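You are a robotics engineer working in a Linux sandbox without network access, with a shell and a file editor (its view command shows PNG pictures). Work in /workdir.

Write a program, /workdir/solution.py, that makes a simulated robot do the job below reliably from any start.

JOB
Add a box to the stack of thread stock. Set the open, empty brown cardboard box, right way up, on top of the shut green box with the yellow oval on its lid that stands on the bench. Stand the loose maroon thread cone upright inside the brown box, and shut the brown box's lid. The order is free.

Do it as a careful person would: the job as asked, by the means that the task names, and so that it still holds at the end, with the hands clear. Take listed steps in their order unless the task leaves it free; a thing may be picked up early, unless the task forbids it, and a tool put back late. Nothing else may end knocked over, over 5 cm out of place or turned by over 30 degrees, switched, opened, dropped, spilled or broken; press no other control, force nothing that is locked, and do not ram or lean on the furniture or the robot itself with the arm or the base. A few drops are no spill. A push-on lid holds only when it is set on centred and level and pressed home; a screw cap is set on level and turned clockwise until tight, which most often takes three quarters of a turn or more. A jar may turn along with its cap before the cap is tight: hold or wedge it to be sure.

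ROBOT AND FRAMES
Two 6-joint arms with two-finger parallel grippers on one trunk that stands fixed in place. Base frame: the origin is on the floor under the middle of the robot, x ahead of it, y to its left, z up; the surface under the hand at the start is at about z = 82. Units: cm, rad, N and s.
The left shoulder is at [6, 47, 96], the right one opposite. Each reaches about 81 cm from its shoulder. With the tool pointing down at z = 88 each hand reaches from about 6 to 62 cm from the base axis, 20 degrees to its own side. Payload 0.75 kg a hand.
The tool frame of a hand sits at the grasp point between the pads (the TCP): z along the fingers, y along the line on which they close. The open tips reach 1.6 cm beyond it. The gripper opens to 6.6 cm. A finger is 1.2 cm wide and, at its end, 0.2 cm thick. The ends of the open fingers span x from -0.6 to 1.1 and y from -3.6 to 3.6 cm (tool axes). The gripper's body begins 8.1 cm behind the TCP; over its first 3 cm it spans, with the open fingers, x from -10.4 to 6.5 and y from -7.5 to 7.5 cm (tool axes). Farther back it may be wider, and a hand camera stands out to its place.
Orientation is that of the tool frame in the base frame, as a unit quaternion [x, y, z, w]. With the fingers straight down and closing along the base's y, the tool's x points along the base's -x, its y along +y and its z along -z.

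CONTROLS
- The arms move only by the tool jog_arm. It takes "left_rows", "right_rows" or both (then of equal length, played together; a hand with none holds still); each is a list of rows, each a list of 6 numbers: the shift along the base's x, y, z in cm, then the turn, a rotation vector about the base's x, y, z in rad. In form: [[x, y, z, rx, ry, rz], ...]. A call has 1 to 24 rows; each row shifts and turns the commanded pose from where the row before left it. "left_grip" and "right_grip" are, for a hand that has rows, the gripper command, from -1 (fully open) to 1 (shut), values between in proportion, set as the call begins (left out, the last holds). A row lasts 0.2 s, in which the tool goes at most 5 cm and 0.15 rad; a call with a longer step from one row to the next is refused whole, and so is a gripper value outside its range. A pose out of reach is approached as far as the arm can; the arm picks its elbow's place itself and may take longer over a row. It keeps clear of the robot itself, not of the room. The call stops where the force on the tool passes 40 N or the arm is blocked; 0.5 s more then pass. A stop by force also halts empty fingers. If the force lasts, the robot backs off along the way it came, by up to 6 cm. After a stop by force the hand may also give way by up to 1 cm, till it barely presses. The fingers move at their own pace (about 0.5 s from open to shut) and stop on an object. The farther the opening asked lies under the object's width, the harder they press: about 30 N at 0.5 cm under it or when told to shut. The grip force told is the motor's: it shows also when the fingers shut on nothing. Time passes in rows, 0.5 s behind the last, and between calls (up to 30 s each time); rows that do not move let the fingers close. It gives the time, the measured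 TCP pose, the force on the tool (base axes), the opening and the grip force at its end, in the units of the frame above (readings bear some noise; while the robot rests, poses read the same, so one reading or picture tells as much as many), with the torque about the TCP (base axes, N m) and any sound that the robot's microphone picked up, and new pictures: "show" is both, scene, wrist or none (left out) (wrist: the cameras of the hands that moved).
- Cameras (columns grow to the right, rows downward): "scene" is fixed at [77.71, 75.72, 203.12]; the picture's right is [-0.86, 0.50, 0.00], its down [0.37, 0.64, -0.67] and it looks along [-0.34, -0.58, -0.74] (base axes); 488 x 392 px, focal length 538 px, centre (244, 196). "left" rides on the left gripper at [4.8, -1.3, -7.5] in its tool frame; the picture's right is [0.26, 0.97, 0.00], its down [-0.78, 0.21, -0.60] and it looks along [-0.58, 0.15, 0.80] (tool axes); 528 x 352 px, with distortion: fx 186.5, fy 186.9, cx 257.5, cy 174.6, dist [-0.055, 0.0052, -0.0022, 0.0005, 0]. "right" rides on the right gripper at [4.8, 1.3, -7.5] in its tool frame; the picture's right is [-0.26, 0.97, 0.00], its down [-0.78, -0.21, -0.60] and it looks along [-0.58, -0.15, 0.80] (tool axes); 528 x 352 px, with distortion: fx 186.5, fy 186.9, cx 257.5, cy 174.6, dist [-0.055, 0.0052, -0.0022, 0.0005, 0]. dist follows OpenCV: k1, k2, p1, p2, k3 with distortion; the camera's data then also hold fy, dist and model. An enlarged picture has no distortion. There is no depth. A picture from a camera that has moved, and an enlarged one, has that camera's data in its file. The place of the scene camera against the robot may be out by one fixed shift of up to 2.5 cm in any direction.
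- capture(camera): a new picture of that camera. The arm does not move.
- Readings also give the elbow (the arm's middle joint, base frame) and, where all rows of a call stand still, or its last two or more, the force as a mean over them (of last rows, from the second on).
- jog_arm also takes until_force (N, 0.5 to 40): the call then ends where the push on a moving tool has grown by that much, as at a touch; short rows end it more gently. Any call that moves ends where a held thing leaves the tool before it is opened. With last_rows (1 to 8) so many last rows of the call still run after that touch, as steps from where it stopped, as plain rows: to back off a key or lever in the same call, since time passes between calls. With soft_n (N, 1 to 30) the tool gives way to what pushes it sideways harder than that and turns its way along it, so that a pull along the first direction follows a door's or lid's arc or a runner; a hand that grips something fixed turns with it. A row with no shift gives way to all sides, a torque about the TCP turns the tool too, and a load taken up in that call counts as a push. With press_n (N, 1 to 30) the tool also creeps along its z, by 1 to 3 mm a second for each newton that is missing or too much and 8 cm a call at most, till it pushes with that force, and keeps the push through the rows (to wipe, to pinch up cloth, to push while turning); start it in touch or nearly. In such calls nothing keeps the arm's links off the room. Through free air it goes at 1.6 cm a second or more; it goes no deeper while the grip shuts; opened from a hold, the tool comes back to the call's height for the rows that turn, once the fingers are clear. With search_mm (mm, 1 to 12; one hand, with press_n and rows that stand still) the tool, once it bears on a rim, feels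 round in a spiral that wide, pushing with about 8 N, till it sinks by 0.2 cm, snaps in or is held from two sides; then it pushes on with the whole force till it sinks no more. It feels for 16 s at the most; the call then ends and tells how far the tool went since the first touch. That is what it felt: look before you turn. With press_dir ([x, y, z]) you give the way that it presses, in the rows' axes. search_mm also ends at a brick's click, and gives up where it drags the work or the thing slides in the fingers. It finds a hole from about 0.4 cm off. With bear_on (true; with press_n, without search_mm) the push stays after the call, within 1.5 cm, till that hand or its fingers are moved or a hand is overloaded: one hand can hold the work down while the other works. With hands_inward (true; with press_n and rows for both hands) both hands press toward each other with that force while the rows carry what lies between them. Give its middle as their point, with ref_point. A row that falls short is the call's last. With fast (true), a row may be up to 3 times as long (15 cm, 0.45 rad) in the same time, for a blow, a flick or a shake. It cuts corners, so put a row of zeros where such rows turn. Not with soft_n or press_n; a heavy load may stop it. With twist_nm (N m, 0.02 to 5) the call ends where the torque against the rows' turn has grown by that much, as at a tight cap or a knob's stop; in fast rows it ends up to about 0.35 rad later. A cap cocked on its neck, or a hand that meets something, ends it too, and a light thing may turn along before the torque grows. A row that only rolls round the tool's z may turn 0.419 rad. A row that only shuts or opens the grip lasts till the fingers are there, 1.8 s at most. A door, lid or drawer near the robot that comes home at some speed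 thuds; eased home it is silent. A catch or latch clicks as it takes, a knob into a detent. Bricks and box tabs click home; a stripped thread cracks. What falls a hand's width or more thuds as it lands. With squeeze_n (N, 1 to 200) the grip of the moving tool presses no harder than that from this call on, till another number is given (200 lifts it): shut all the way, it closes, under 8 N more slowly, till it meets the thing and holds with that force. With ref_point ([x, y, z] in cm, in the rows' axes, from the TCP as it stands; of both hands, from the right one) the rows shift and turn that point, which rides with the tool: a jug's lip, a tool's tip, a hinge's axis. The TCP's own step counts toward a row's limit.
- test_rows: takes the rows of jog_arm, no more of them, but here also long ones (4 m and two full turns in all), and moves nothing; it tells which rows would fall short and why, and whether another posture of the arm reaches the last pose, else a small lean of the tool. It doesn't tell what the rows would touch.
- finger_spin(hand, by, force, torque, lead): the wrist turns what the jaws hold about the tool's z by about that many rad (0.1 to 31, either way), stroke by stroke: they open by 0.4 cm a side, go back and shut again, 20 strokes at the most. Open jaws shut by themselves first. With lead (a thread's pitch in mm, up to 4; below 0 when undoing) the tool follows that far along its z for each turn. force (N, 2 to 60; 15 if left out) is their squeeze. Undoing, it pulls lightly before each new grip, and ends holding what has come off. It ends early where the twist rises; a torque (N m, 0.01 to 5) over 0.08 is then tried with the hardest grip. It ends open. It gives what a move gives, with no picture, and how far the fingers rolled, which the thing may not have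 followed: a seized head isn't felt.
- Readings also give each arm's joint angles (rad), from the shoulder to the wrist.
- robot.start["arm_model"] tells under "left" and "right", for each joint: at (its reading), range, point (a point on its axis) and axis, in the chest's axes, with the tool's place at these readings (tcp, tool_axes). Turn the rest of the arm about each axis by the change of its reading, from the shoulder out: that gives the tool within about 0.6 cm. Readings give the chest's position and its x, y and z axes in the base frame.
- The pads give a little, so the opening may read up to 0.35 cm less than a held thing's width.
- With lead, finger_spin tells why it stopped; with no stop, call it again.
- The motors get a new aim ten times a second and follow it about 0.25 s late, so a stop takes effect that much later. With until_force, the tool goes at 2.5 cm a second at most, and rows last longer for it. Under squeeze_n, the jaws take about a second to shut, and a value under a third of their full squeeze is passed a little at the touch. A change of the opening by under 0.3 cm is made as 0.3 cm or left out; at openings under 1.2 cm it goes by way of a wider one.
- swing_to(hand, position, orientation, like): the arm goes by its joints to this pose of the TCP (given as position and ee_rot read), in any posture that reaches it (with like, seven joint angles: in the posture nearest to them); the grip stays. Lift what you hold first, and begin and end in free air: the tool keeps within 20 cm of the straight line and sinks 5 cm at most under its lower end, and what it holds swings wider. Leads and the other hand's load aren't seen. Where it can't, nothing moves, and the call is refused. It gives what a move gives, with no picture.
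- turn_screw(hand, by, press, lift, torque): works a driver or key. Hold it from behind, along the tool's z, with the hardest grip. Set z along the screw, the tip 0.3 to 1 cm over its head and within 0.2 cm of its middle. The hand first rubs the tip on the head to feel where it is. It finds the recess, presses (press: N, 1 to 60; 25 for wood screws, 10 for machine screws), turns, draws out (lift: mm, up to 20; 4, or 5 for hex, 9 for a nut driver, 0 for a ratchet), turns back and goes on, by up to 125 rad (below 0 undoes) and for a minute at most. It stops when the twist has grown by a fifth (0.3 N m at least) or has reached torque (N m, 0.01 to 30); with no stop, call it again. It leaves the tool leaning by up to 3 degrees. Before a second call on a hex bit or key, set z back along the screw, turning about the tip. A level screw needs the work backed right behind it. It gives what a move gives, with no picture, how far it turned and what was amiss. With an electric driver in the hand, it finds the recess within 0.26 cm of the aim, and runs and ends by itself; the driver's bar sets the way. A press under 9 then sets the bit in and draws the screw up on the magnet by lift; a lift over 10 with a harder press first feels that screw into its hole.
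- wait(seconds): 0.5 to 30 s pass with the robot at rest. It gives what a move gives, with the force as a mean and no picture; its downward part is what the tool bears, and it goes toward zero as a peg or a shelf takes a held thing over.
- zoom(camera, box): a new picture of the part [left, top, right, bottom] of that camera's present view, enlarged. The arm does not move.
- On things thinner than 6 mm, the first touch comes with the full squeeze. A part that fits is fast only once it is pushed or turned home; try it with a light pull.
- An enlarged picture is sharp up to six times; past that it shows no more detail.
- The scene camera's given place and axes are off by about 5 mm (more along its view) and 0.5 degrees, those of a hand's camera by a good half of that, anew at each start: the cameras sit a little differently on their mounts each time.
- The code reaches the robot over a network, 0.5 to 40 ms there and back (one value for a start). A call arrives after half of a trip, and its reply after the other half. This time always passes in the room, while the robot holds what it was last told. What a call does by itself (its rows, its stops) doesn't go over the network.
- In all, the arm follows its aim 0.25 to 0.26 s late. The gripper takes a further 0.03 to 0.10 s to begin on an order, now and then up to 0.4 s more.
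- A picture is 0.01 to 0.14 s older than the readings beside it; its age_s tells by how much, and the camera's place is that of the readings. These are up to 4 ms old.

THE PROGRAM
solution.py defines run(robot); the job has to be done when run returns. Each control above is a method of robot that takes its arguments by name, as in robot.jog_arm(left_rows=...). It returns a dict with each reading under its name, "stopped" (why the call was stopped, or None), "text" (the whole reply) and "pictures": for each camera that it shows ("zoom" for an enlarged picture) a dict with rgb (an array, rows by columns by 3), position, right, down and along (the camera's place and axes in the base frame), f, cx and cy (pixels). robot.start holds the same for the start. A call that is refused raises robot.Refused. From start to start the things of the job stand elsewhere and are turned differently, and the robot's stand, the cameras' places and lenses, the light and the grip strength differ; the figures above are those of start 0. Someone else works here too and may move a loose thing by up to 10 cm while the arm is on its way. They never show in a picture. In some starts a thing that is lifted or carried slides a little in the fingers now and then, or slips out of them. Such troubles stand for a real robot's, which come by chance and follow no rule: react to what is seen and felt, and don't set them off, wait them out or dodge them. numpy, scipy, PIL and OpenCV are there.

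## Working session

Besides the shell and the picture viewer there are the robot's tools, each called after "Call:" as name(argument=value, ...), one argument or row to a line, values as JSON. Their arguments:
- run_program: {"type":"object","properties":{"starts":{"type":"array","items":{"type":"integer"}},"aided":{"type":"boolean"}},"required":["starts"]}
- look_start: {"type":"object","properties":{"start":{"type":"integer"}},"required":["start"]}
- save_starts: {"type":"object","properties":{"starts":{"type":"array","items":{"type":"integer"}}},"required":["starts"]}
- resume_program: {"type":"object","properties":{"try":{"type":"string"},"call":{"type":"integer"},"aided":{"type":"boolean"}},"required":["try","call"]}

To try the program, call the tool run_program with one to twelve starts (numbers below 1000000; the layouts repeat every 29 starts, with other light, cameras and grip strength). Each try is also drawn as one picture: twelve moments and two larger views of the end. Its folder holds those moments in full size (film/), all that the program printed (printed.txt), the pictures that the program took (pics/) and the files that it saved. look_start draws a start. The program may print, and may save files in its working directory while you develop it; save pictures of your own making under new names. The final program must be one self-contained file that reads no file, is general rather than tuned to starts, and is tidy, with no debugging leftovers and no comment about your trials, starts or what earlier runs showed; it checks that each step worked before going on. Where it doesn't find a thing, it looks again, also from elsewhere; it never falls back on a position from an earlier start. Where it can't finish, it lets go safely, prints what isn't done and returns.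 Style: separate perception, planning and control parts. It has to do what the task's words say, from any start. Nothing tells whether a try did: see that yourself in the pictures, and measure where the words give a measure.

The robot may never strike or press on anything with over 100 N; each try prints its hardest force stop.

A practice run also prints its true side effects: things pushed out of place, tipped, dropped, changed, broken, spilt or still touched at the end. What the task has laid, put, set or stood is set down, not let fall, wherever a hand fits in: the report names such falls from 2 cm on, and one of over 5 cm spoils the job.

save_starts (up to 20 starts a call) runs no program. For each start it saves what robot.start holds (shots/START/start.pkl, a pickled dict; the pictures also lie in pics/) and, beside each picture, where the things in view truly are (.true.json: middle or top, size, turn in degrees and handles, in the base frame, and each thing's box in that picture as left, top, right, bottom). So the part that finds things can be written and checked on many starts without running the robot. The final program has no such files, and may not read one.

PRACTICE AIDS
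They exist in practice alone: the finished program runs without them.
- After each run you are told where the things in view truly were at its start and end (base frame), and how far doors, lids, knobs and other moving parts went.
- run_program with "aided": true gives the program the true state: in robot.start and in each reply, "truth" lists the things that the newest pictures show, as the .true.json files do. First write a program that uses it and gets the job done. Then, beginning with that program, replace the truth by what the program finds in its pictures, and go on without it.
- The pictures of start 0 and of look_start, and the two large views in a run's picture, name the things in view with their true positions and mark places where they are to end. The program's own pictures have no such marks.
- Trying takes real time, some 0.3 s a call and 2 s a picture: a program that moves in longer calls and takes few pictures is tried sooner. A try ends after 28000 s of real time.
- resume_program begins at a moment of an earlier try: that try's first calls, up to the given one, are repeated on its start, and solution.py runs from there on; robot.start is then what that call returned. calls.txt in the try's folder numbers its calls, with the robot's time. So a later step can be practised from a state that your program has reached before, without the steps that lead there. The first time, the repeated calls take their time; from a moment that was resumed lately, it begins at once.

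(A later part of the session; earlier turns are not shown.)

```bash
cd /workdir; cat src/bb_eyes.py src/c_planning.py
```

```text
class Eyes:
    """Takes pictures and finds the things of the job in them."""

    FOUND = 0.42    # the least score of a fit that is believed

    def __init__(self, robot, arms):
        self.robot, self.arms = robot, arms
        self.wide = View(robot.start['pictures']['scene'])
        self.scene_error = np.zeros(3)

    def correct_scene(self, error):
        """Take note that things appear shifted by this much more in the scene camera."""
        self.scene_error = self.scene_error + error
        self.wide.origin = self.wide.origin - error

    def scene(self, centre, radius):
        size = self.wide.size
        half = np.minimum(radius * self.wide.scale(centre) * size / size[1], size / 2)
        middle = np.clip(self.wide.project(centre), half, size - half)
        box = np.clip(np.r_[middle - half, middle + half], 0, np.r_[size, size])
        picture = self.robot.zoom(camera='scene', box=box.tolist())['pictures']['zoom']
        view = View(picture, Pose(-self.scene_error))
        for arm in self.arms:
            centres, radii = arm.reach.balls(arm.tool, hand_balls(arm.side, arm.opening))
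            view.hide_balls(centres, radii + 0.8)
        return view

    def wrist(self, arm, cone_hold=None):
        picture = self.robot.capture(camera=arm.side)['pictures'][arm.side]
        view = View(picture, Pose([0, 0, 0]).turned(arm.skew, arm.tool.p))
        hide_fingers(view, arm.tool, arm.opening)
        if cone_hold is not None:
            view.hide((arm.tool @ cone_hold)(cone_hull()), 8)
        return view

    @staticmethod
    def spread(view, height=1.0):
        """How far a standing thing may seem off its level and tilted in this view."""
        tilt = 0.7 if view.dist is None else 3.5
        return [5, 5, height, tilt, tilt, 10]

    def believed(self, fit):
        return fit.pose if fit.score >= self.FOUND else None

    def track(self, view, shape, guess, radius, turn, spread=None):
        """Find a box near a guess, and make sure that no better fit lies next to it."""
        spread = spread or self.spread(view)
        fit = locate(view, shape, guess, spread, radius, turn, 8 + int(radius + turn / 20))
        if norm(fit.pose.p - guess.p) > radius / 2:
            again = locate(view, shape, Pose([*fit.pose.p[:2], guess.p[2]], fit.pose.R), spread, 6, 12)
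            fit = max(fit, again, key=lambda candidate: candidate.score)
        return fit

    def search_scene(self, shape, spots, levels, turn):
        """Search round some spots for a box, and confirm the best fit in a close picture."""
        fits = []
        for x, y in spots:
            view = self.scene(np.array([x, y, BENCH_Z + 8]), 38)
            fits += [self.track(view, shape, standing(x, y, z, 270), 24, turn, self.spread(view, 2.0))
                     for z in levels]
            if max(fit.score for fit in fits) > 0.6:
                break
        guess = max(fits, key=lambda fit: fit.score).pose
        view = self.scene(guess([0, 0, 8]), 22)
        return self.believed(self.track(view, shape, guess, 7, 18, self.spread(view, 2.0)))

    def level_by(self, arm, seen):
        """Correct a hand's skew by a thing that stands level; gives the thing's pose after that."""
        R = turn_between(seen.R[:, 2], UP)
        arm.correct_skew(R)
        return seen.turned(R, arm.tool.p)

    def standing_cone(self, view, place, radius):
        return self.believed(locate_cone(view, Pose(place), self.spread(view, 0.7), radius))

    def held_cone(self, arm, hold):
        """The cone's pose in the tool frame, or None if it is not in the fingers."""
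        fit = locate_cone(self.wrist(arm), arm.tool @ hold, [1, 1, 1, 6, 6, 6], 1.5)
        return arm.tool.inverse() @ fit.pose if self.believed(fit) else None


# ======================================================================================
# Planning
# ======================================================================================

Block = namedtuple('Block', 'pose half')
Transfer = namedtuple('Transfer', 'grasp goal')

STACK_SETBACK = 2.3     # the brown box sits this much toward the green box's near end
PINCH_HEIGHT = 8.3
PINCH_OPENING = 4.2
CONE_GRIP_HEIGHT = 7.1
CONE_RELEASE_OPENING = 4.4
CARRY_GAP = 4.0
ENTRY_RISE = 11.5


def tool_rotation(azimuth, lean):
    """Fingers that lean from straight down toward an azimuth, the camera on the low side."""
    return about('z', azimuth) @ about('y', 180 - lean)


def blend(a, b, share):
    return Pose(a.p + share * (b.p - a.p), from_rotvec(share * to_rotvec(b.R @ a.R.T)) @ a.R)


def steps_between(a, b, length, radians):
    return int(np.ceil(max(norm(b.p - a.p) / length, norm(to_rotvec(b.R @ a.R.T)) / radians, 1e-3)))


def hand_balls(side, opening):
    """The hand as balls in the tool frame: rows of x, y, z and radius."""
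    balls = [(x, sign * (opening / 2 + y), z, 0.0) for sign in (-1, 1)
             for z, x0, x1, y in FINGER for x in (x0, (x0 + x1) / 2, x1)]
    balls += [(x, y, -9.35, 1.5) for y in np.linspace(-6.3, 6.3, 7) for x in (-0.6, 1.3)]
    balls += [(x, y, z, 2.0) for y in (-0.8, 0.8) for x, z in ((-7.5, -13.5), (-9.5, -12.6))]
    camera_y = -1.3 if side == 'left' else 1.3
    balls += [(5.4, camera_y, -8.3, 1.4), (3.5, camera_y, -9.0, 0.6), (-0.7, 0, -12.5, 3.0),
              (-5, 0, -13.5, 1.5), (0, 0, -16.5, 3.5), (0, 0, -20, 3.8)]
    return np.array(balls)


def cone_balls(hold):
    return np.array([[*hold([0, 0, z]), radius] for z, radius in ((1.6, 2.5), (4.5, 2.1), (7.0, 1.8))])


def brown_blocks(box, lid):
    """The walls of the brown box, and last its lid and the lid's flap."""
    x, y, z = BROWN - [WALL / 2, WALL / 2, 0]
    blocks = [Block(box @ Pose([sign * x, 0, z / 2]), [WALL / 2, BROWN[1], z / 2]) for sign in (-1, 1)]
    blocks += [Block(box @ Pose([0, sign * y, z / 2]), [BROWN[0], WALL / 2, z / 2]) for sign in (-1, 1)]
    flap = box @ lid_frame(lid)
    return blocks + [Block(flap @ Pose([LID_LENGTH / 2, 0, 0]), [6.1, 10.1, 0.2]),
                     Block(flap @ Pose([LID_LENGTH - 0.4, 0, -0.8]), [0.3, 9.8, 0.8])]


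def solid_block(pose, size):
    return Block(pose @ Pose([0, 0, size[2] / 2]), size * [1, 1, 0.5])


BENCH = Block(Pose([0, 0, BENCH_Z - 5]), [200, 200, 5])


def gap(centres, radii, blocks):
    """The least distance between some balls and some blocks."""
    least = np.inf
    for pose, half in blocks:
        out = np.abs((centres - pose.p) @ pose.R) - half
        least = min(least, (norm(np.maximum(out, 0)) + np.minimum(out.max(1), 0) - radii).min())
    return least


class Reach:
    """What one arm can reach, and the room that it takes up."""

    EASY, LIMIT, UTMOST = 52.0, 57.0, 58.2      # from shoulder to wrist

    def __init__(self, side, start):
        model = start['arm_model'][side]
        chest = Pose(start['chest position'], np.array(start['chest axes'], float).T)
        self.side = side
        self.shoulder, elbow, wrist = chest(model['point'])[[1, 3, 5]]
        self.upper, self.fore = norm(elbow - self.shoulder), norm(wrist - elbow)
        self.hand = norm(chest(model['tcp']) - wrist)

    def wrist(self, tool):
        return tool.p - self.hand * tool.R[:, 2]

    def stretch(self, tool):
        return norm(self.wrist(tool) - self.shoulder)

    def outward(self, point):
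        return unit((point - self.shoulder) * [1, 1, 0])

    def elbow(self, wrist):
        line = wrist - self.shoulder
        length = np.clip(norm(line), 5.0, self.upper + self.fore - 0.1)
        rise = np.arcsin(unit(line)[2]) + np.arccos(
            (self.upper ** 2 + length ** 2 - self.fore ** 2) / (2 * self.upper * length))
        return self.shoulder + self.upper * (np.cos(rise) * self.outward(wrist) + np.sin(rise) * UP)

    def strain(self, tool):
        """0 for an easy pose; over 1 where the arm is stretched or a joint is near its end."""
        wrist = self.wrist(tool)
        forearm = unit(wrist - self.elbow(wrist))
        out = self.outward(wrist)
        level = np.array([-out[1], out[0], 0.0])
        bend_axis = unit(np.cross(forearm, tool.R[:, 2]))
        bend, twist, roll = np.arccos(np.clip(
            [forearm @ tool.R[:, 2], level @ bend_axis, bend_axis @ tool.R[:, 1]], -1, 1))
        stretch = norm(wrist - self.shoulder)
        return max(0.0, (stretch - self.EASY) / (self.LIMIT - self.EASY), (26 - stretch) / 6,
                   (bend - 1.95) / 0.2, (0.5 - bend) / 0.25, (twist - 1.5) / 0.5, (roll - 2.5) / 0.35,
                   (0.3 - out[0]) / 0.5)

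    def drawn_in(self, tool, limit=LIMIT):
        """The pose, shifted level toward the shoulder as far as the reach demands."""
        line = self.wrist(tool) - self.shoulder
        excess = np.hypot(line[0], line[1]) - np.sqrt(max(limit ** 2 - line[2] ** 2, 100.0))
        return tool.shifted(-max(excess, 0.0) * self.outward(self.wrist(tool)))

    def leaned_out(self, tool, limit=LIMIT):
        """The pose, turned about its grasp point as far as the reach demands."""
        axis = unit(np.cross(tool.R[:, 2], tool.p - self.shoulder))
        for angle in np.radians(np.arange(0, 41)):
            pose = Pose(tool.p, from_rotvec(angle * axis) @ tool.R)
            if self.stretch(pose) <= limit:
                break
        return pose

    def balls(self, tool, carried):
        """Centres and radii of the given balls on the tool, and of the arm."""
        wrist = self.wrist(tool)
        elbow = self.elbow(wrist)
        arm = np.vstack([np.linspace(wrist, elbow, 11)[1:], np.linspace(elbow, self.shoulder, 7)])
        return np.vstack([tool(carried[:, :3]), arm]), np.r_[carried[:, 3], np.full(len(arm), 3.2)]

    def clearance(self, tools, carried, blocks):
        centres, radii = zip(*(self.balls(tool, carried) for tool in tools))
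        return gap(np.vstack(centres), np.concatenate(radii), blocks)

    def facing_out(self, azimuth, distance, z, lean=0.0):
        spot = self.shoulder * [1, 1, 0] + about('z', azimuth) @ [distance, 0, z]
        return Pose(spot, tool_rotation(azimuth, lean))


def route(reach, start, goal, carried, blocks, detours=()):
    """Waypoints to the goal: straight, over the top or by a detour, whichever keeps clearest."""
    def lifted(pose, z):
        return reach.drawn_in(pose.raised(max(z - pose.p[2], 0)), reach.LIMIT - 1)

    def cost(waypoints):
        total = len(waypoints)
        for a, b in zip([start] + waypoints, waypoints):
            count = steps_between(a, b, 2.0, 0.12)
            for share in np.arange(1, count + 1) / count:
                tool = reach.drawn_in(blend(a, b, share), reach.UTMOST)
                room = reach.clearance([tool], carried, blocks)
                total += 0.3 + max(4 - room, 0) ** 3 + 20 * max(reach.strain(tool) - 1, 0)
        return total

    home = reach.facing_out(heading(goal.p - reach.shoulder), 26, BENCH_Z + 31, 15)
    options = [[goal]] + [list(detour) + [goal] for detour in detours]
    for z in BENCH_Z + np.array([19, 27, 33, 39]):
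        options += [[lifted(start, z), goal], [lifted(goal, z), goal],
                    [lifted(start, z), lifted(goal, z), goal],
                    [lifted(start, z), home, lifted(goal, z), goal]]
    return min(options, key=cost)


def viewing_poses(reach, spot, azimuths):
    """Poses high over the bench from which the hand's camera takes in the place round a spot."""
    poses = []
    for azimuth in azimuths:
        place = spot * [1, 1, 0] + about('z', azimuth) @ [-13, 0, BENCH_Z + 30]
        poses.append(reach.drawn_in(Pose(place, tool_rotation(azimuth, 18)), reach.EASY + 2))
    return [pose for pose in poses if reach.strain(pose) < 1]


def pinch_viewpoint(reach, pinch, blocks):
    """A pose above and behind a pinch from which the whole box is seen."""
    azimuth = heading(np.cross(pinch.R[:, 1], UP))
    place = pinch.p + about('z', azimuth) @ [-9, 0, 13]
    balls = hand_balls(reach.side, FULL_OPEN)
    for _ in range(8):
        pose = reach.drawn_in(Pose(place, tool_rotation(azimuth, 28)), reach.LIMIT - 1)
        if reach.clearance([pose], balls, blocks) > 3.5:
            break
        place = place + 1.5 * UP
    return pose


def parking_pose(reach, eye, sights):
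    """A resting pose in which the arm hides least of the given points from the eye."""
    outward = 1 if reach.side == 'left' else -1
    lines = np.vstack([np.linspace(point, eye, 40) for point in sights])

    def merit(tool):
        centres, radii = reach.balls(tool, hand_balls(reach.side, FULL_OPEN))
        return min((norm(centres[:, None] - lines) - radii[:, None]).min(), 6.0)

    return max((reach.facing_out(outward * azimuth, distance, BENCH_Z + 30)
                for azimuth in (0, 15, 30) for distance in (24, 19)), key=merit)


def stack_pose(green):
    """Where the brown box goes: in line with the green box, its hinge toward the left arm."""
    yaw = 270 + wrap(green.yaw - 270, 180)
    return standing(*green.p[:2], green.p[2] + GREEN[2], yaw) @ Pose([0, -STACK_SETBACK, 0])


def wall_grasps(side, lid):
    """Pinches on the brown box's walls that clear its lid, each with its drawback."""
    options = []
    for lean in range(-10, 61, 5):
        for end, x in itertools.product((-1, 1), (-2.7, -2.0, -1.3, -0.6, 0.8)):
            spot = [x, end * (BROWN[1] - WALL / 2), PINCH_HEIGHT]
            options.append((Pose(spot, tool_rotation(180, lean)), 0.12 * abs(x + 0.7)))
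        for azimuth, y in itertools.product((-90, 90), (-3, 0, 3)):
            spot = [BROWN[0] - WALL / 2, y, PINCH_HEIGHT]
            options.append((Pose(spot, tool_rotation(azimuth, lean)), 0.1 * abs(y)))
    balls = hand_balls(side, PINCH_OPENING)
    blocks = brown_blocks(Pose([0, 0, 0]), lid)
    grasps = []
    for grasp, drawback in options:
        centres = grasp(balls[:, :3])
        lid_room, wall_room = (gap(centres, balls[:, 3], part) for part in (blocks[4:], blocks[:4]))
        if lid_room > 1.5 and wall_room > 0.35:
            grasps.append((grasp, drawback + 0.2 * max(3.5 - lid_room, 0) + 0.5 * max(1.5 - wall_room, 0)))
    return grasps


def plan_transfer(reach, box, lid, green):
    """How to pinch the brown box and where to take it: onto the green box or, if no single
    grasp reaches both places, first to a handier place on the bench."""
    grasps = wall_grasps(reach.side, lid)
    drawbacks = np.array([drawback for _, drawback in grasps])
    balls = hand_balls(reach.side, PINCH_OPENING)
    blocks = [solid_block(green, GREEN)]

    def costs(pose):
        values = []
        for grasp, _ in grasps:
            tool = pose @ grasp
            strain = max(reach.strain(tool), reach.strain(tool.raised(CARRY_GAP - 1)))
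            room = reach.clearance([tool], balls, blocks) if strain < 1.5 else 0.0
            values.append(strain ** 2 + 30 * max(strain - 1, 0) + 3 * max(2 - room, 0) ** 2)
        return np.array(values)

    goal = stack_pose(green)
    here, there = costs(box) + drawbacks, costs(goal)
    best = np.argmin(here + there)
    plans = [((here + there)[best], Transfer(grasps[best][0], goal))]
    if plans[0][0] > 2.5:
        for x, y, yaw in itertools.product((0, 4), (-24, -29), range(160, 281, 20)):
            rest = standing(green.p[0] + x, green.p[1] + y, BENCH_Z, yaw)
            between = costs(rest)
            best = np.argmin(here + between)
            total = 2.0 + (here + between)[best] + (between + drawbacks + there).min()
            plans.append((total, Transfer(grasps[best][0], rest)))
    return min(plans, key=lambda plan: plan[0])[1]


def carry_waypoints(reach, start, end, height):
    """Tool poses that lift a load to a height, draw it toward the arm and take it over the end."""
    top = start.raised(max(height - start.p[2], 2.5))
    lift = top.p[2] - start.p[2]
    if lift < 6:
        return [reach.drawn_in(top), Pose([*end.p[:2], top.p[2]], end.R)]
    top = reach.drawn_in(top.shifted(-3 * reach.outward(top.p)), reach.LIMIT - 3)
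    return [start.raised(2.5), top, Pose([*end.p[:2], top.p[2]], end.R)]


def cone_hold(lean):
    """The cone in the tool frame when it is taken with this lean."""
    return Pose([0, 0, CONE_GRIP_HEIGHT], tool_rotation(0, lean)).inverse()


def entry_poses(reach, inside, rise):
    """Tool poses from above the box down to the pose inside it."""
    return [reach.leaned_out(inside.raised(height)) for height in np.linspace(rise, 0, 6)]


def doorstep(reach, box, above):
    """A pose just outside the box's near end, from which the hand comes in past the lid."""
    x, _, z = box.inverse()(above.p)
    return reach.leaned_out(Pose(box([x + 1, -BROWN[1] - 7, z + 1]), above.R))


def around_lid(box, start, goal):
    """Detours that lead round the near end of the open lid."""
    corners = [[(-15, -21, 20)], [(-15, -21, 20), (-3, -21, 20)], [(-7, -21, 20)], [(-5, -20, 24), (-15, -19, 22)]]
    return [[Pose(box(corner), blend(start, goal, (k + 1) / (len(way) + 1)).R) for k, corner in enumerate(way)]
            for way in corners]


def plan_insertion(reach, box, lid, holds):
    """Of the given holds on the cone, the one that enters the box best, and the cone's pose."""
    balls = hand_balls(reach.side, CONE_RELEASE_OPENING)
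    blocks = brown_blocks(box, lid)
    options = []
    for hold, x, y, turn in itertools.product(holds, (0, 1, 2), np.arange(-6, 4, 1.5), range(-30, 111, 10)):
        cone = box @ standing(x, y, WALL, turn)
        tool = cone @ hold.inverse()
        strain = reach.strain(tool)
        if strain < 1.4:
            penalty = 0.5 * strain ** 2 + 5 * max(strain - 1, 0)
            options.append((min(reach.clearance([tool], balls, blocks), 2.2) - penalty, penalty, hold, cone))
    options.sort(key=lambda option: -option[0])

    def merit(option):
        _, penalty, hold, cone = option
        poses = entry_poses(reach, cone @ hold.inverse(), ENTRY_RISE)
        return min(reach.clearance(poses, np.vstack([balls, cone_balls(hold)]), blocks), 2.2) - penalty

    return max(options[:60], key=merit)[2:] if options else None


def plan_cone_grasp(reach, cone, leans, blocks):
    """A tool pose on the standing cone, with the earliest of the leans that has room."""
    balls = hand_balls(reach.side, FULL_OPEN)
    ahead = heading(cone - reach.shoulder)

    def cost(option):
        rank, turn, tool = option
        poses = [tool, tool.raised(3), tool.raised(7)]
        strain = max(reach.strain(pose) for pose in poses)
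        room = reach.clearance(poses, balls, blocks)
        return (3 * rank + abs(turn) / 100 + strain ** 2 + 30 * max(strain - 1, 0)
                + max(3 - room, 0) ** 2 + 30 * max(0.8 - room, 0))

    return min(((rank, turn, Pose(cone + CONE_GRIP_HEIGHT * UP, tool_rotation(ahead + turn, lean)))
                for rank, lean in enumerate(leans) for turn in range(-90, 91, 10)), key=cost)[2]


def plan_lid_sweep(reach, box, lid):
    """Poses of the shut fingers whose tips push the lid over from behind, down to the rim."""
    body = hand_balls(reach.side, 0.0)
    body = body[body[:, 2] < -2]
    angles = np.r_[np.arange(lid + 22, 14, -9.0), 12.0]

    def poses(y, radius, turn, lean):
        R = box.R @ tool_rotation(turn, lean)
        return [Pose((box @ lid_frame(angle))([radius, y, 0.3]) - 1.6 * R[:, 2], R) for angle in angles]

    def cost(option):
        tools = poses(*option)
        strain = max(reach.strain(tool) for tool in tools)
        room = min(reach.clearance([tool], body, brown_blocks(box, min(angle, lid)))
                   for tool, angle in zip(tools[::3], angles[::3]))
        y, radius, turn, lean = option
        return (strain ** 2 + 30 * max(strain - 1, 0) + max(1.2 - room, 0) * 5
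                + abs(y) / 15 + abs(radius - 9.5) / 4 + abs(turn) / 60 + abs(lean - 45) / 40)

    return poses(*min(itertools.product((-1, -3, -5), (9.5, 8.5), (0, 15, 30), (45, 52, 60)), key=cost))
```

```bash
cd /workdir; cat src/d_control.py src/e_job.py; cat dev/trace.py dev/build.py
```

```text
# ======================================================================================
# Control
# ======================================================================================

class Setback(Exception):
    """A step did not go as planned; the job looks at things again and carries on."""


class Arm:
    """Moves one hand along poses, and makes up for the sag and friction of its joints."""

    FREE, CARRY, FINE = (4.0, 0.13), (2.4, 0.08), (1.2, 0.05)   # cm and rad in the longest row

    def __init__(self, robot, side):
        self.robot, self.side = robot, side
        self.reach = Reach(side, robot.start)
        self.readings = robot.start
        self.skew = np.eye(3)       # from the orientation as read to the one the cameras show
        self.resync()

    def read(self, name):
        return self.readings[f'{self.side}_{name}']

    @property
    def tool(self):
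        return Pose(self.read('position'), self.skew @ Rotation.from_quat(self.read('ee_rot')).as_matrix())

    @property
    def opening(self):
        return self.read('width')

    def resync(self):
        self.aim = self.tool
        self.command = Pose(self.aim.p, self.skew.T @ self.aim.R)
        self.bias = np.zeros(6)

    def correct_skew(self, R):
        """Take note that the hand is truly turned by R from where it was thought to be."""
        self.skew = R @ self.skew
        self.aim = Pose(self.aim.p, R @ self.aim.R)

    def jog(self, rows, **options):
        self.readings = self.robot.jog_arm(**{f'{self.side}_rows': rows}, **options)
        if self.readings['stopped']:
            self.resync()
            raise Setback(f'the {self.side} arm stopped: {self.readings["stopped"]}')

    def play(self, poses):
        rows = []
        for pose in poses:
            command = Pose(pose.p + self.bias[:3], from_rotvec(self.bias[3:]) @ self.skew.T @ pose.R)
            count = steps_between(self.command, command, 4.8, 0.145)
            row = np.r_[command.p - self.command.p, to_rotvec(command.R @ self.command.R.T)] / count
            rows += [row.tolist()] * count
            self.command, self.aim = command, pose
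        for first in range(0, len(rows), 24):
            self.jog(rows[first:first + 24])

    def error(self):
        tool = self.tool
        return np.r_[self.aim.p - tool.p, to_rotvec(self.aim.R @ tool.R.T)]

    def learn(self, gain=1.0):
        limit = [5, 5, 5, 0.25, 0.25, 0.25]
        self.bias = np.clip(self.bias + gain * self.error(), np.negative(limit), limit)

    def glide(self, goal, pace):
        """Ease along the straight line to the goal, as far as it is within reach."""
        start = self.aim
        count = steps_between(start, goal, pace[0] / 1.5, pace[1] / 1.5)
        pieces = int(np.ceil(count / 22))
        shares = np.linspace(0, 1, int(np.ceil(count / pieces)) + 1)[1:]
        for piece in range(pieces):
            self.play([self.reach.drawn_in(blend(start, goal, (piece + share) / pieces), Reach.UTMOST)
                       for share in shares ** 2 * (3 - 2 * shares)])

    def settle(self, tolerance=0.25):
        for _ in range(3):
            error = self.error()
            if norm(error[:3]) < tolerance and norm(error[3:]) < tolerance / 12:
                break
            self.learn()
            self.play([self.aim])

    def follow(self, waypoints, pace, tolerance=0.25):
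        for waypoint in waypoints[:-1]:
            self.glide(waypoint, pace)
            self.settle(1.2)
        self.glide(waypoints[-1], pace)
        self.settle(tolerance)

    def creep(self, waypoints, stride=1.6):
        """Go in short strides, each of which makes up for the error of the one before."""
        for goal in waypoints:
            start = self.aim
            count = steps_between(start, goal, stride, 0.08)
            for share in np.arange(1, count + 1) / count:
                self.glide(blend(start, goal, share), self.FINE)
                self.learn(0.8)

    def set_down(self, goal, beyond):
        """Lower the hand to the goal, and up to so far beyond it, till it meets something.
        Tells whether it did."""
        self.creep([goal.raised(min(1.2, self.aim.p[2] - goal.p[2]))], 1.2)
        while self.aim.p[2] > goal.p[2] - beyond - 0.5:
            self.glide(self.aim.raised(-0.5), self.FINE)
            if self.error()[2] < -0.6:
                return True
        return False

    def ease_off(self):
        """Stop pressing down."""
        self.glide(self.aim.raised(max(-self.error()[2] - 0.15, 0)), self.FINE)

    def grip(self, opening, **options):
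        value = float(np.clip(1 - 2 * opening / FULL_OPEN, -1, 1))
        self.jog([[0.0] * 6], **{f'{self.side}_grip': value}, **options)


# ======================================================================================
# The job
# ======================================================================================

class Job:
    """Takes up the cone, stacks the box, stands the cone in it and shuts the lid. The cone comes
    first, as the open lid of the stacked box may overhang the place where it stands."""

    ROUNDS = 24

    def __init__(self, robot):
        self.left, self.right = Arm(robot, 'left'), Arm(robot, 'right')
        self.eyes = Eyes(robot, (self.left, self.right))
        self.green = self.box = self.cone = None
        self.lid = LID_OPEN
        self.cone_hold = self.box_hold = self.box_goal = None
        self.cone_inside = False

    # ---- getting about

    def obstacles(self):
        blocks = [BENCH]
        if self.green is not None:
            blocks.append(solid_block(self.green, GREEN))
        if self.box is not None and self.box_hold is None:
            blocks += brown_blocks(self.box, self.lid)
        if self.cone is not None and self.cone_hold is None:
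            blocks.append(solid_block(self.cone, np.array([2.0, 2.0, CONE_HEIGHT])))
        return blocks

    def travel(self, arm, goal, detours=(), tolerance=0.3):
        balls, pace = hand_balls(arm.side, arm.opening), Arm.FREE
        if arm is self.left and self.cone_hold is not None:
            balls, pace = np.vstack([balls, cone_balls(self.cone_hold)]), Arm.CARRY
        arm.follow(route(arm.reach, arm.aim, goal, balls, self.obstacles(), detours), pace, tolerance)

    def park(self, arm):
        sights = [thing([0, y, z]) for thing in (self.green, self.box) if thing is not None
                  for y in (-10, 0, 10) for z in (5, 20)]
        sights = sights or [[x, y, BENCH_Z + 8] for x in (35, 55) for y in (-25, -5, 15)]
        goal = parking_pose(arm.reach, self.eyes.wide.origin, sights)
        if norm(goal.p - arm.aim.p) > 1:
            self.travel(arm, goal, tolerance=1.5)

    # ---- finding things

    def search_by_hand(self, shape, spots, levels, turn):
        for x, y in spots:
            arm = self.left if y > 5 and self.cone_hold is None else self.right
            spot = np.array([x, y, BENCH_Z])
            for pose in viewing_poses(arm.reach, spot, [heading(spot - arm.reach.shoulder)]):
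                self.travel(arm, pose, tolerance=1)
                view = self.eyes.wrist(arm)
                fit = max((self.eyes.track(view, shape, standing(x, y, z, 270), 20, turn) for z in levels),
                          key=lambda candidate: candidate.score)
                if fit.score > 0.52:
                    return self.eyes.level_by(arm, fit.pose)
        return None

    def search(self, name, shape, spots, levels, turn):
        pose = (self.eyes.search_scene(shape, spots, levels, turn)
                or self.search_by_hand(shape, spots, levels, turn))
        if pose is None:
            raise Setback(f'the {name} box is not to be seen')
        return pose

    def survey(self):
        """Find both boxes without knowing anything about their places."""
        for arm in (self.left, self.right):
            self.park(arm)
        green = self.search('green', green_shape(), [(48, 5), (48, -30), (48, 40)], [BENCH_Z], 90)
        x, y = green.p[:2]
        box = self.search('brown', brown_shape(self.lid), [(x + 5, y - 28), (x + 5, y + 28)], [BENCH_Z], 180)
        height = np.clip((green.p[2] + box.p[2]) / 2 - BENCH_Z, -3, 3)
        self.eyes.correct_scene(height * UP)
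        self.green, self.box = green.levelled(BENCH_Z), box.levelled(BENCH_Z)

    def look_at_green(self, view):
        view.hide(self.box(np.array(list(itertools.product((-6, 6), (-10, 10), (0.5, 9.7))))), 0)
        return self.eyes.believed(self.eyes.track(view, green_shape(), self.green, 11, 24))

    def refresh(self):
        """Bring the places of both boxes up to date."""
        view = self.eyes.scene(self.box([0, 0, 7]), 27)
        shape = brown_shape(self.lid)
        box = self.eyes.believed(self.eyes.track(view, shape, self.box, 12, 42))
        if box is None:
            box = self.search('brown', shape, [self.box.p[:2], self.green.p[:2] + [5, -28]],
                              [BENCH_Z, BENCH_Z + GREEN[2]], 180)
        else:
            self.lid = lid_angle(view, box)
        on_top = box.p[2] > BENCH_Z + GREEN[2] / 2
        self.box = box.levelled(BENCH_Z + on_top * GREEN[2])
        green = self.look_at_green(self.eyes.scene(self.green([0, 0, 7]), 24))
        if green is not None:
            self.green = green.levelled(BENCH_Z)

    def stacked(self):
        """Whether the brown box stands squarely on the green one."""
        offset = self.green.inverse()(self.box.p)
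        return (offset[2] > GREEN[2] / 2 and abs(offset[0]) < 1.8 and abs(offset[1]) < 4.5
                and abs(wrap(self.box.yaw - self.green.yaw, 180)) < 12)

    def find_cone(self):
        arm, centre = self.left, self.green.p + [0, 22, 0]
        for shift, azimuth in (([0, 0, 0], 0), ([0, 0, 0], -60), ([0, 20, 0], -20), ([15, 0, 0], -30),
                               ([-8, -12, 0], -50)):
            for pose in viewing_poses(arm.reach, centre + shift, [azimuth]):
                self.travel(arm, pose, tolerance=1)
                view = self.eyes.wrist(arm)
                cone = self.eyes.standing_cone(view, centre + shift, 22)
                self.align_scene(arm, view)
                if cone is not None:
                    return cone
        raise Setback('the cone is not to be seen')

    def align_scene(self, arm, view):
        """Use a hand's sight of the green box to take out the scene camera's sideways error."""
        fit = self.eyes.track(view, green_shape(), self.green, 5, 12)
        if fit.score > 0.55 and not self.eyes.scene_error[:2].any():
            error = 0.7 * (self.green.p - self.eyes.level_by(arm, fit.pose).p) * [1, 1, 0]
            if norm(error) < 3:
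                self.eyes.correct_scene(error)
                self.green, self.box = self.green.shifted(-error), self.box.shifted(-error)

    # ---- the cone

    def take_cone(self):
        arm = self.left
        arm.grip(FULL_OPEN)
        self.cone = self.find_cone()
        holds = [cone_hold(lean) for lean in range(10, 46, 5)]
        plan = plan_insertion(arm.reach, stack_pose(self.green), LID_OPEN, holds)
        lean = 10 + 5 * holds.index(plan[0]) if plan else 25
        blocks = self.obstacles()[:-1]

        def planned():
            foot = self.cone([0, 0, CONE_GRIP_HEIGHT]) - CONE_GRIP_HEIGHT * UP
            return plan_cone_grasp(arm.reach, foot, [lean, lean + 7, lean - 7], blocks)

        def look(radius):
            seen = self.eyes.standing_cone(self.eyes.wrist(arm), [*self.cone.p[:2], BENCH_Z], radius)
            if seen is None:
                self.cone = None
                raise Setback('the cone is no longer where it was')
            shift = seen([0, 0, CONE_GRIP_HEIGHT]) - self.cone([0, 0, CONE_GRIP_HEIGHT])
            self.cone = seen
            return shift

        self.travel(arm, arm.reach.drawn_in(planned().raised(13)), tolerance=1)
        look(12)
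        for _ in range(4):
            grasp = planned()
            self.travel(arm, grasp.raised(6))
            shift = look(12)
            if norm(shift[:2]) < 1.5:
                break
        else:
            raise Setback('the cone does not stay in its place')
        grasp = grasp.shifted(shift)
        arm.creep([grasp.raised(4.5), grasp.raised(1.5)])
        shift = look(4)
        if norm(shift) > 1.5:
            raise Setback('the cone is not between the fingers')
        arm.creep([grasp.shifted(shift)], 0.9)
        arm.grip(0, squeeze_n=18)
        if not 2.8 < arm.opening < 4.8:
            raise Setback('the fingers missed the cone')
        self.cone_hold = arm.tool.inverse() @ Pose(self.cone.p, about('z', heading(np.cross(grasp.R[:, 1], UP))))
        arm.creep([arm.aim.raised(3)])
        self.check_cone()
        arm.follow([arm.reach.drawn_in(arm.aim.raised(9))], Arm.CARRY, 1)

    def check_cone(self):
        """Measure how the cone sits in the fingers."""
        hold = self.eyes.held_cone(self.left, self.cone_hold) if self.left.opening > 1 else None
        if hold is None:
            raise Setback('the cone is not in the fingers')
        self.cone_hold = Pose(hold.p, turn_between(self.cone_hold.R[:, 2], hold.R[:, 2]) @ self.cone_hold.R)

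    def hold_cone_aside(self):
        spot = self.green.p + [-5, 31, 12]
        pose = standing(*spot, heading(spot - self.left.reach.shoulder)) @ self.cone_hold.inverse()
        if norm(pose.p - self.left.aim.p) > 3:
            self.travel(self.left, pose, tolerance=1.5)

    def see_box(self, arm, radius, turn):
        """The standing brown box as this hand's camera shows it, or None."""
        view = self.eyes.wrist(arm, self.cone_hold if arm is self.left else None)
        seen = self.eyes.believed(self.eyes.track(view, brown_shape(self.lid), self.box, radius, turn))
        return seen and self.eyes.level_by(arm, seen)

    def put_cone(self):
        arm = self.left
        self.check_cone()
        plan = plan_insertion(arm.reach, self.box, self.lid, [self.cone_hold])
        if plan is None:
            raise Setback('the inside of the box is out of reach')
        spot = self.box.inverse() @ plan[1]

        def entry():
            return entry_poses(arm.reach, self.box @ spot @ self.cone_hold.inverse(), ENTRY_RISE)

        self.travel(arm, doorstep(arm.reach, self.box, entry()[0]), around_lid(self.box, arm.aim, entry()[0]))
        self.box = self.see_box(arm, 4, 12) or self.box
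        arm.follow([entry()[0]], Arm.CARRY)
        self.check_cone()
        seen = self.see_box(arm, 3, 12)
        if seen is None or norm(seen.p - self.box.p) > 3:
            raise Setback('the box is not under the cone')
        self.box = seen
        poses = entry()
        arm.follow([poses[0]], Arm.FINE)
        arm.creep(poses[1:-1])
        arm.set_down(poses[-1], 0.2)
        arm.ease_off()
        self.cone = arm.tool @ self.cone_hold
        arm.grip(CONE_RELEASE_OPENING)
        self.cone_hold = None
        arm.creep(poses[-2:2:-1], 1.2)
        arm.creep(poses[2:1:-1])
        seen = self.eyes.standing_cone(self.eyes.wrist(arm), self.cone.p, 4)
        arm.creep(poses[1::-1], 2.5)
        arm.follow([doorstep(arm.reach, self.box, poses[0])], Arm.CARRY, 1)
        if seen is None:
            raise Setback('the cone does not stand in the box')
        self.cone_inside = True

    # ---- the box

    def take_box(self):
        arm = self.right
        grasp, goal = plan_transfer(arm.reach, self.box, self.lid, self.green)
        planned = self.box
        arm.grip(FULL_OPEN)
        self.travel(arm, pinch_viewpoint(arm.reach, self.box @ grasp, self.obstacles()), tolerance=1)
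        self.box = self.see_box(arm, 12, 42) or self.box
        for _ in range(3):
            if norm(self.box.p - planned.p) > 4 or abs(wrap(self.box.yaw - planned.yaw)) > 18:
                raise Setback('the brown box has been moved')
            before = (self.box @ grasp).p
            self.travel(arm, arm.reach.drawn_in((self.box @ grasp).raised(6), Reach.UTMOST))
            arm.grip(PINCH_OPENING)
            seen = self.see_box(arm, 6, 18)
            if seen is None:
                raise Setback('the brown box is not under the hand')
            self.box = seen
            if norm((seen @ grasp).p - before) < 1.8:
                break
        pinch = self.box @ grasp
        arm.creep([pinch.raised(4.5), pinch.raised(1)])
        arm.creep([pinch], 0.6)
        arm.grip(0)
        if not self.pinching():
            raise Setback('the fingers missed the wall of the box')
        self.box_hold, self.box_goal = grasp.inverse(), goal

    def pinching(self):
        return 0.08 < self.right.opening < 1.0

    def see_held_box(self):
        """Measure in the scene camera where the carried box hangs."""
        arm = self.right
        if not self.pinching():
            raise Setback('the box is not in the fingers')
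        guess = arm.tool @ self.box_hold
        view = self.eyes.scene(guess([0, 0, 3]), 25)
        seen = self.eyes.believed(self.eyes.track(view, brown_shape(self.lid), guess, 4, 12, [3, 3, 1, 5, 5, 8]))
        self.box = seen or guess
        self.box_hold = arm.tool.inverse() @ self.box
        return view

    def put_box(self):
        arm, goal = self.right, self.box_goal
        on_top = goal.p[2] > BENCH_Z + 1
        end = goal @ self.box_hold.inverse()
        waypoints = carry_waypoints(arm.reach, arm.aim, end, end.p[2] + CARRY_GAP)
        arm.follow(waypoints, Arm.CARRY, 0.5)
        for _ in range(2 if on_top else 0):
            view = self.see_held_box()
            green = self.look_at_green(view)
            if green is not None:
                self.green = green.levelled(BENCH_Z)
                goal = stack_pose(self.green)
            end = goal @ self.box_hold.inverse()
            shift = norm((end.p - arm.tool.p)[:2])
            arm.follow([end.raised(CARRY_GAP - 1)], Arm.FINE)
            if shift < 1.5:
                break
        arm.set_down(end, 1.5)
        arm.ease_off()
        self.box = (arm.tool @ self.box_hold).levelled(goal.p[2])
        arm.grip(PINCH_OPENING)
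        self.box_hold = None
        arm.creep([arm.aim.raised(5.5)])
        self.park(arm)

    # ---- the lid

    def shut_lid(self):
        arm = self.left
        arm.grip(0)
        poses = plan_lid_sweep(arm.reach, self.box, self.lid)
        behind = poses[0].shifted(self.box.R @ [-3, 0, 1])
        self.travel(arm, behind, around_lid(self.box, arm.aim, behind))
        arm.creep(poses, 2.0)
        tip = poses[-1]([0, 0, 1.6])
        arm.set_down(poses[-1].raised(self.box.p[2] + HINGE[2] + 0.5 - tip[2]), 1.5)
        self.lid = 0.0
        arm.creep([arm.aim.raised(5)], 2.5)
        self.park(arm)

    # ---- the whole

    def step(self):
        """Do the next thing that is to be done; tells whether the job is finished."""
        if self.box is None:
            self.survey()
        elif self.box_hold is not None:
            self.put_box()
        elif self.cone_hold is None and not self.cone_inside:
            self.take_cone()
        else:
            if self.cone_hold is not None:
                self.hold_cone_aside()
            self.refresh()
            if not self.stacked() and self.lid > 80:
                self.take_box()
            elif not self.cone_inside:
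                self.put_cone()
            elif self.lid > 4:
                self.shut_lid()
            else:
                return True
        return False

    def recover(self):
        """Make sure of what the hands hold, and take empty hands out of the way."""
        if self.box_hold is not None and not self.pinching():
            self.box, self.box_hold = (self.right.tool @ self.box_hold).levelled(BENCH_Z), None
        if self.cone_hold is not None and self.left.opening < 1:
            self.cone = self.cone_hold = None
        for arm, hold in ((self.left, self.cone_hold), (self.right, self.box_hold)):
            if hold is None:
                arm.grip(PINCH_OPENING if arm is self.right else max(arm.opening, CONE_RELEASE_OPENING))
                if arm.aim.p[2] < BENCH_Z + 26:
                    arm.creep([arm.aim.raised(6)], 2.0)
                self.park(arm)

    def run(self):
        troubled = False
        for _ in range(self.ROUNDS):
            try:
                if troubled:
                    self.recover()
                troubled = False
                if self.step():
                    print('Done: the brown box stands shut on the green box, with the cone in it.')
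                    return
            except Setback as setback:
                print(f'Setback: {setback}')
                troubled = True
        print('Not done.')


def run(robot):
    Job(robot).run()
# ---- dev tracing
import pickle as _pk, time as _tm, traceback as _tb
_run=run
def run(robot):
    np.set_printoptions(precision=1,suppress=True,linewidth=200)
    F=open('trace.txt','w'); REC=[]; S={'n':0,'truth':{},'clock':0,'calls':0}
    def log(*a): print('%3d %3.0f'%(S['calls'],S['clock']),*a,file=F,flush=True)
    def note(T):
        for t in T or []:
            if t['name']=='old empty box': S['truth']['B']=t
            if t['name']=='Tajuleem box of red thread' or (t['name'].startswith('top of the Taj')): S['truth']['G']=t
            if t['name']=='thread cone' and t['size'][2]<9: S['truth']['C']=t
    def tr(k):
        t=S['truth'].get(k)
        return '' if t is None else '%s* %s y%s t%s'%(k,np.array(t.get('centre',t.get('top'))),t.get('yaw'),t.get('tilt',''))
    class Proxy:
        start=robot.start; Refused=robot.Refused
        def __getattr__(s,name):
            f=getattr(robot,name)
            def g(**k):
                r=f(**k); S['calls']+=1; S['clock']=r.get('clock',S['clock']); note(r.get('truth'))
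                if r.get('pictures'): S['pic']=list(r['pictures'].values())[0]
                if name=='jog_arm':
                    h='left' if 'left_rows' in k else 'right'
                    print(S['calls'],h,len(k[h+'_rows']),np.array(r[h+'_position']),np.array(r[h+'_force']),r[h+'_width'],r[h+'_joint angles'],r['stopped'] or '',file=J,flush=True)
                    if h+'_grip' in k: log('  grip',h,'%.2f'%k[h+'_grip'],'->',r[h+'_width'],r[h+'_gripper_force'])
                    if r['stopped']: log('  STOPPED',r['stopped'])
                    snd=[l for l in r['text'].splitlines() if 'sound' in l.lower() or 'thud' in l or 'click' in l]
                    if snd: log('  SOUND',snd)
                return r
            return g
    J=open('jogs.txt','w'); note(robot.start.get('truth'))
    def record(view,shape,fit,kind,guess):
        im=np.clip(view.rgb*1.3,0,255).astype(np.uint8); m=view.free==0; im[m]=im[m]//2+np.array([0,0,50],np.uint8)
        P,T=shape.strokes(fit.pose.inverse()(view.origin))
        for a,b in zip(view.project(fit.pose(P-.2*T)),view.project(fit.pose(P+.2*T))):
            if np.abs(a).max()<2000: cv2.line(im,tuple((a*16).astype(int)),tuple((b*16).astype(int)),(0,255,255),1,cv2.LINE_AA,4)
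        S['n']+=1
        cv2.putText(im,'%d %s %.2f'%(S['n'],kind,fit.score),(4,16),0,.55,(255,255,0),2)
        cv2.imwrite('fit%02d.jpg'%S['n'],im[...,::-1])
        REC.append(dict(n=S['n'],kind=kind,pic=S['pic'],origin=view.origin,axes=view.axes,free=view.free>0,guess=(guess.p,guess.R),fit=(fit.pose.p,fit.pose.R,fit.score),truth=dict(S['truth'])))
        mid={'B':4.85,'G':11.8,'C':4.35}[kind]
        log('  fit%02d'%S['n'],kind,'scene' if view.dist is None else 'wrist','%.2f/%d'%(fit.score,fit.seen),fit.pose([0,0,mid]),'y%.0f t%.1f'%(fit.pose.yaw,fit.pose.tilt),'d',fit.pose.p-guess.p,tr(kind))
    G=globals()
    otrack=Eyes.track
    def track(self,view,shape,guess,*a,**k):
        fit=otrack(self,view,shape,guess,*a,**k); record(view,shape,fit,'G' if np.abs(shape.points[:,1]).max()>12 else 'B',guess); return fit
    Eyes.track=track
    ocone=G['locate_cone']
    def lc(view,guess,*a,**k):
        fit=ocone(view,guess,*a,**k); record(view,ConeShape(),fit,'C',guess); return fit
    G['locate_cone']=lc
    def wrapm(cls,name,after=None):
        o=getattr(cls,name)
        def m(self,*a,**k):
            if not after: log(name)
            try: r=o(self,*a,**k)
            except Setback as e:
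                if not getattr(e,'logged',0): log('SETBACK',e); e.logged=1
                raise
            if after: log(' ',name,after(self,r,a))
            return r
        setattr(cls,name,m)
    for n in [n for n in vars(Job) if n.split('_')[0] in('survey','take','put','shut','recover','right','stand','nudge','give','turn')]: wrapm(Job,n)
    wrapm(Job,'refresh',lambda s,r,a:'lid %.0f off %s yaw %.0f'%(s.lid,s.green.inverse()(s.box.p),wrap(s.box.yaw-s.green.yaw,180)))
    wrapm(Job,'check_cone',lambda s,r,a:'grip point %s lean %.0f'%(s.cone_hold.inverse().p,np.degrees(np.arccos(-s.cone_hold.R[2,2]))))
    wrapm(Arm,'set_down',lambda s,r,a:'%s at %.1f stretch %.1f lean %.0f F%s'%(r,s.tool.p[2]-a[0].p[2],s.reach.stretch(s.tool),np.degrees(np.arccos(-s.tool.R[2,2])),np.array(s.read('force'))))
    t0=_tm.process_time()
    try: _run(Proxy())
    except Exception: log(_tb.format_exc()); raise
    finally:
        log('END cpu %.0f'%(_tm.process_time()-t0)); _pk.dump(REC,open('rec.pkl','wb'))
import sys,glob
s=''.join(open(f).read() for f in sorted(glob.glob('/workdir/src/*.py')))
for f in sys.argv[1:]: s+='\n'+open(f).read()
open('/workdir/solution.py','w').write(s)
compile(s,'solution','exec'); print(len(s.splitlines()),'lines')
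```

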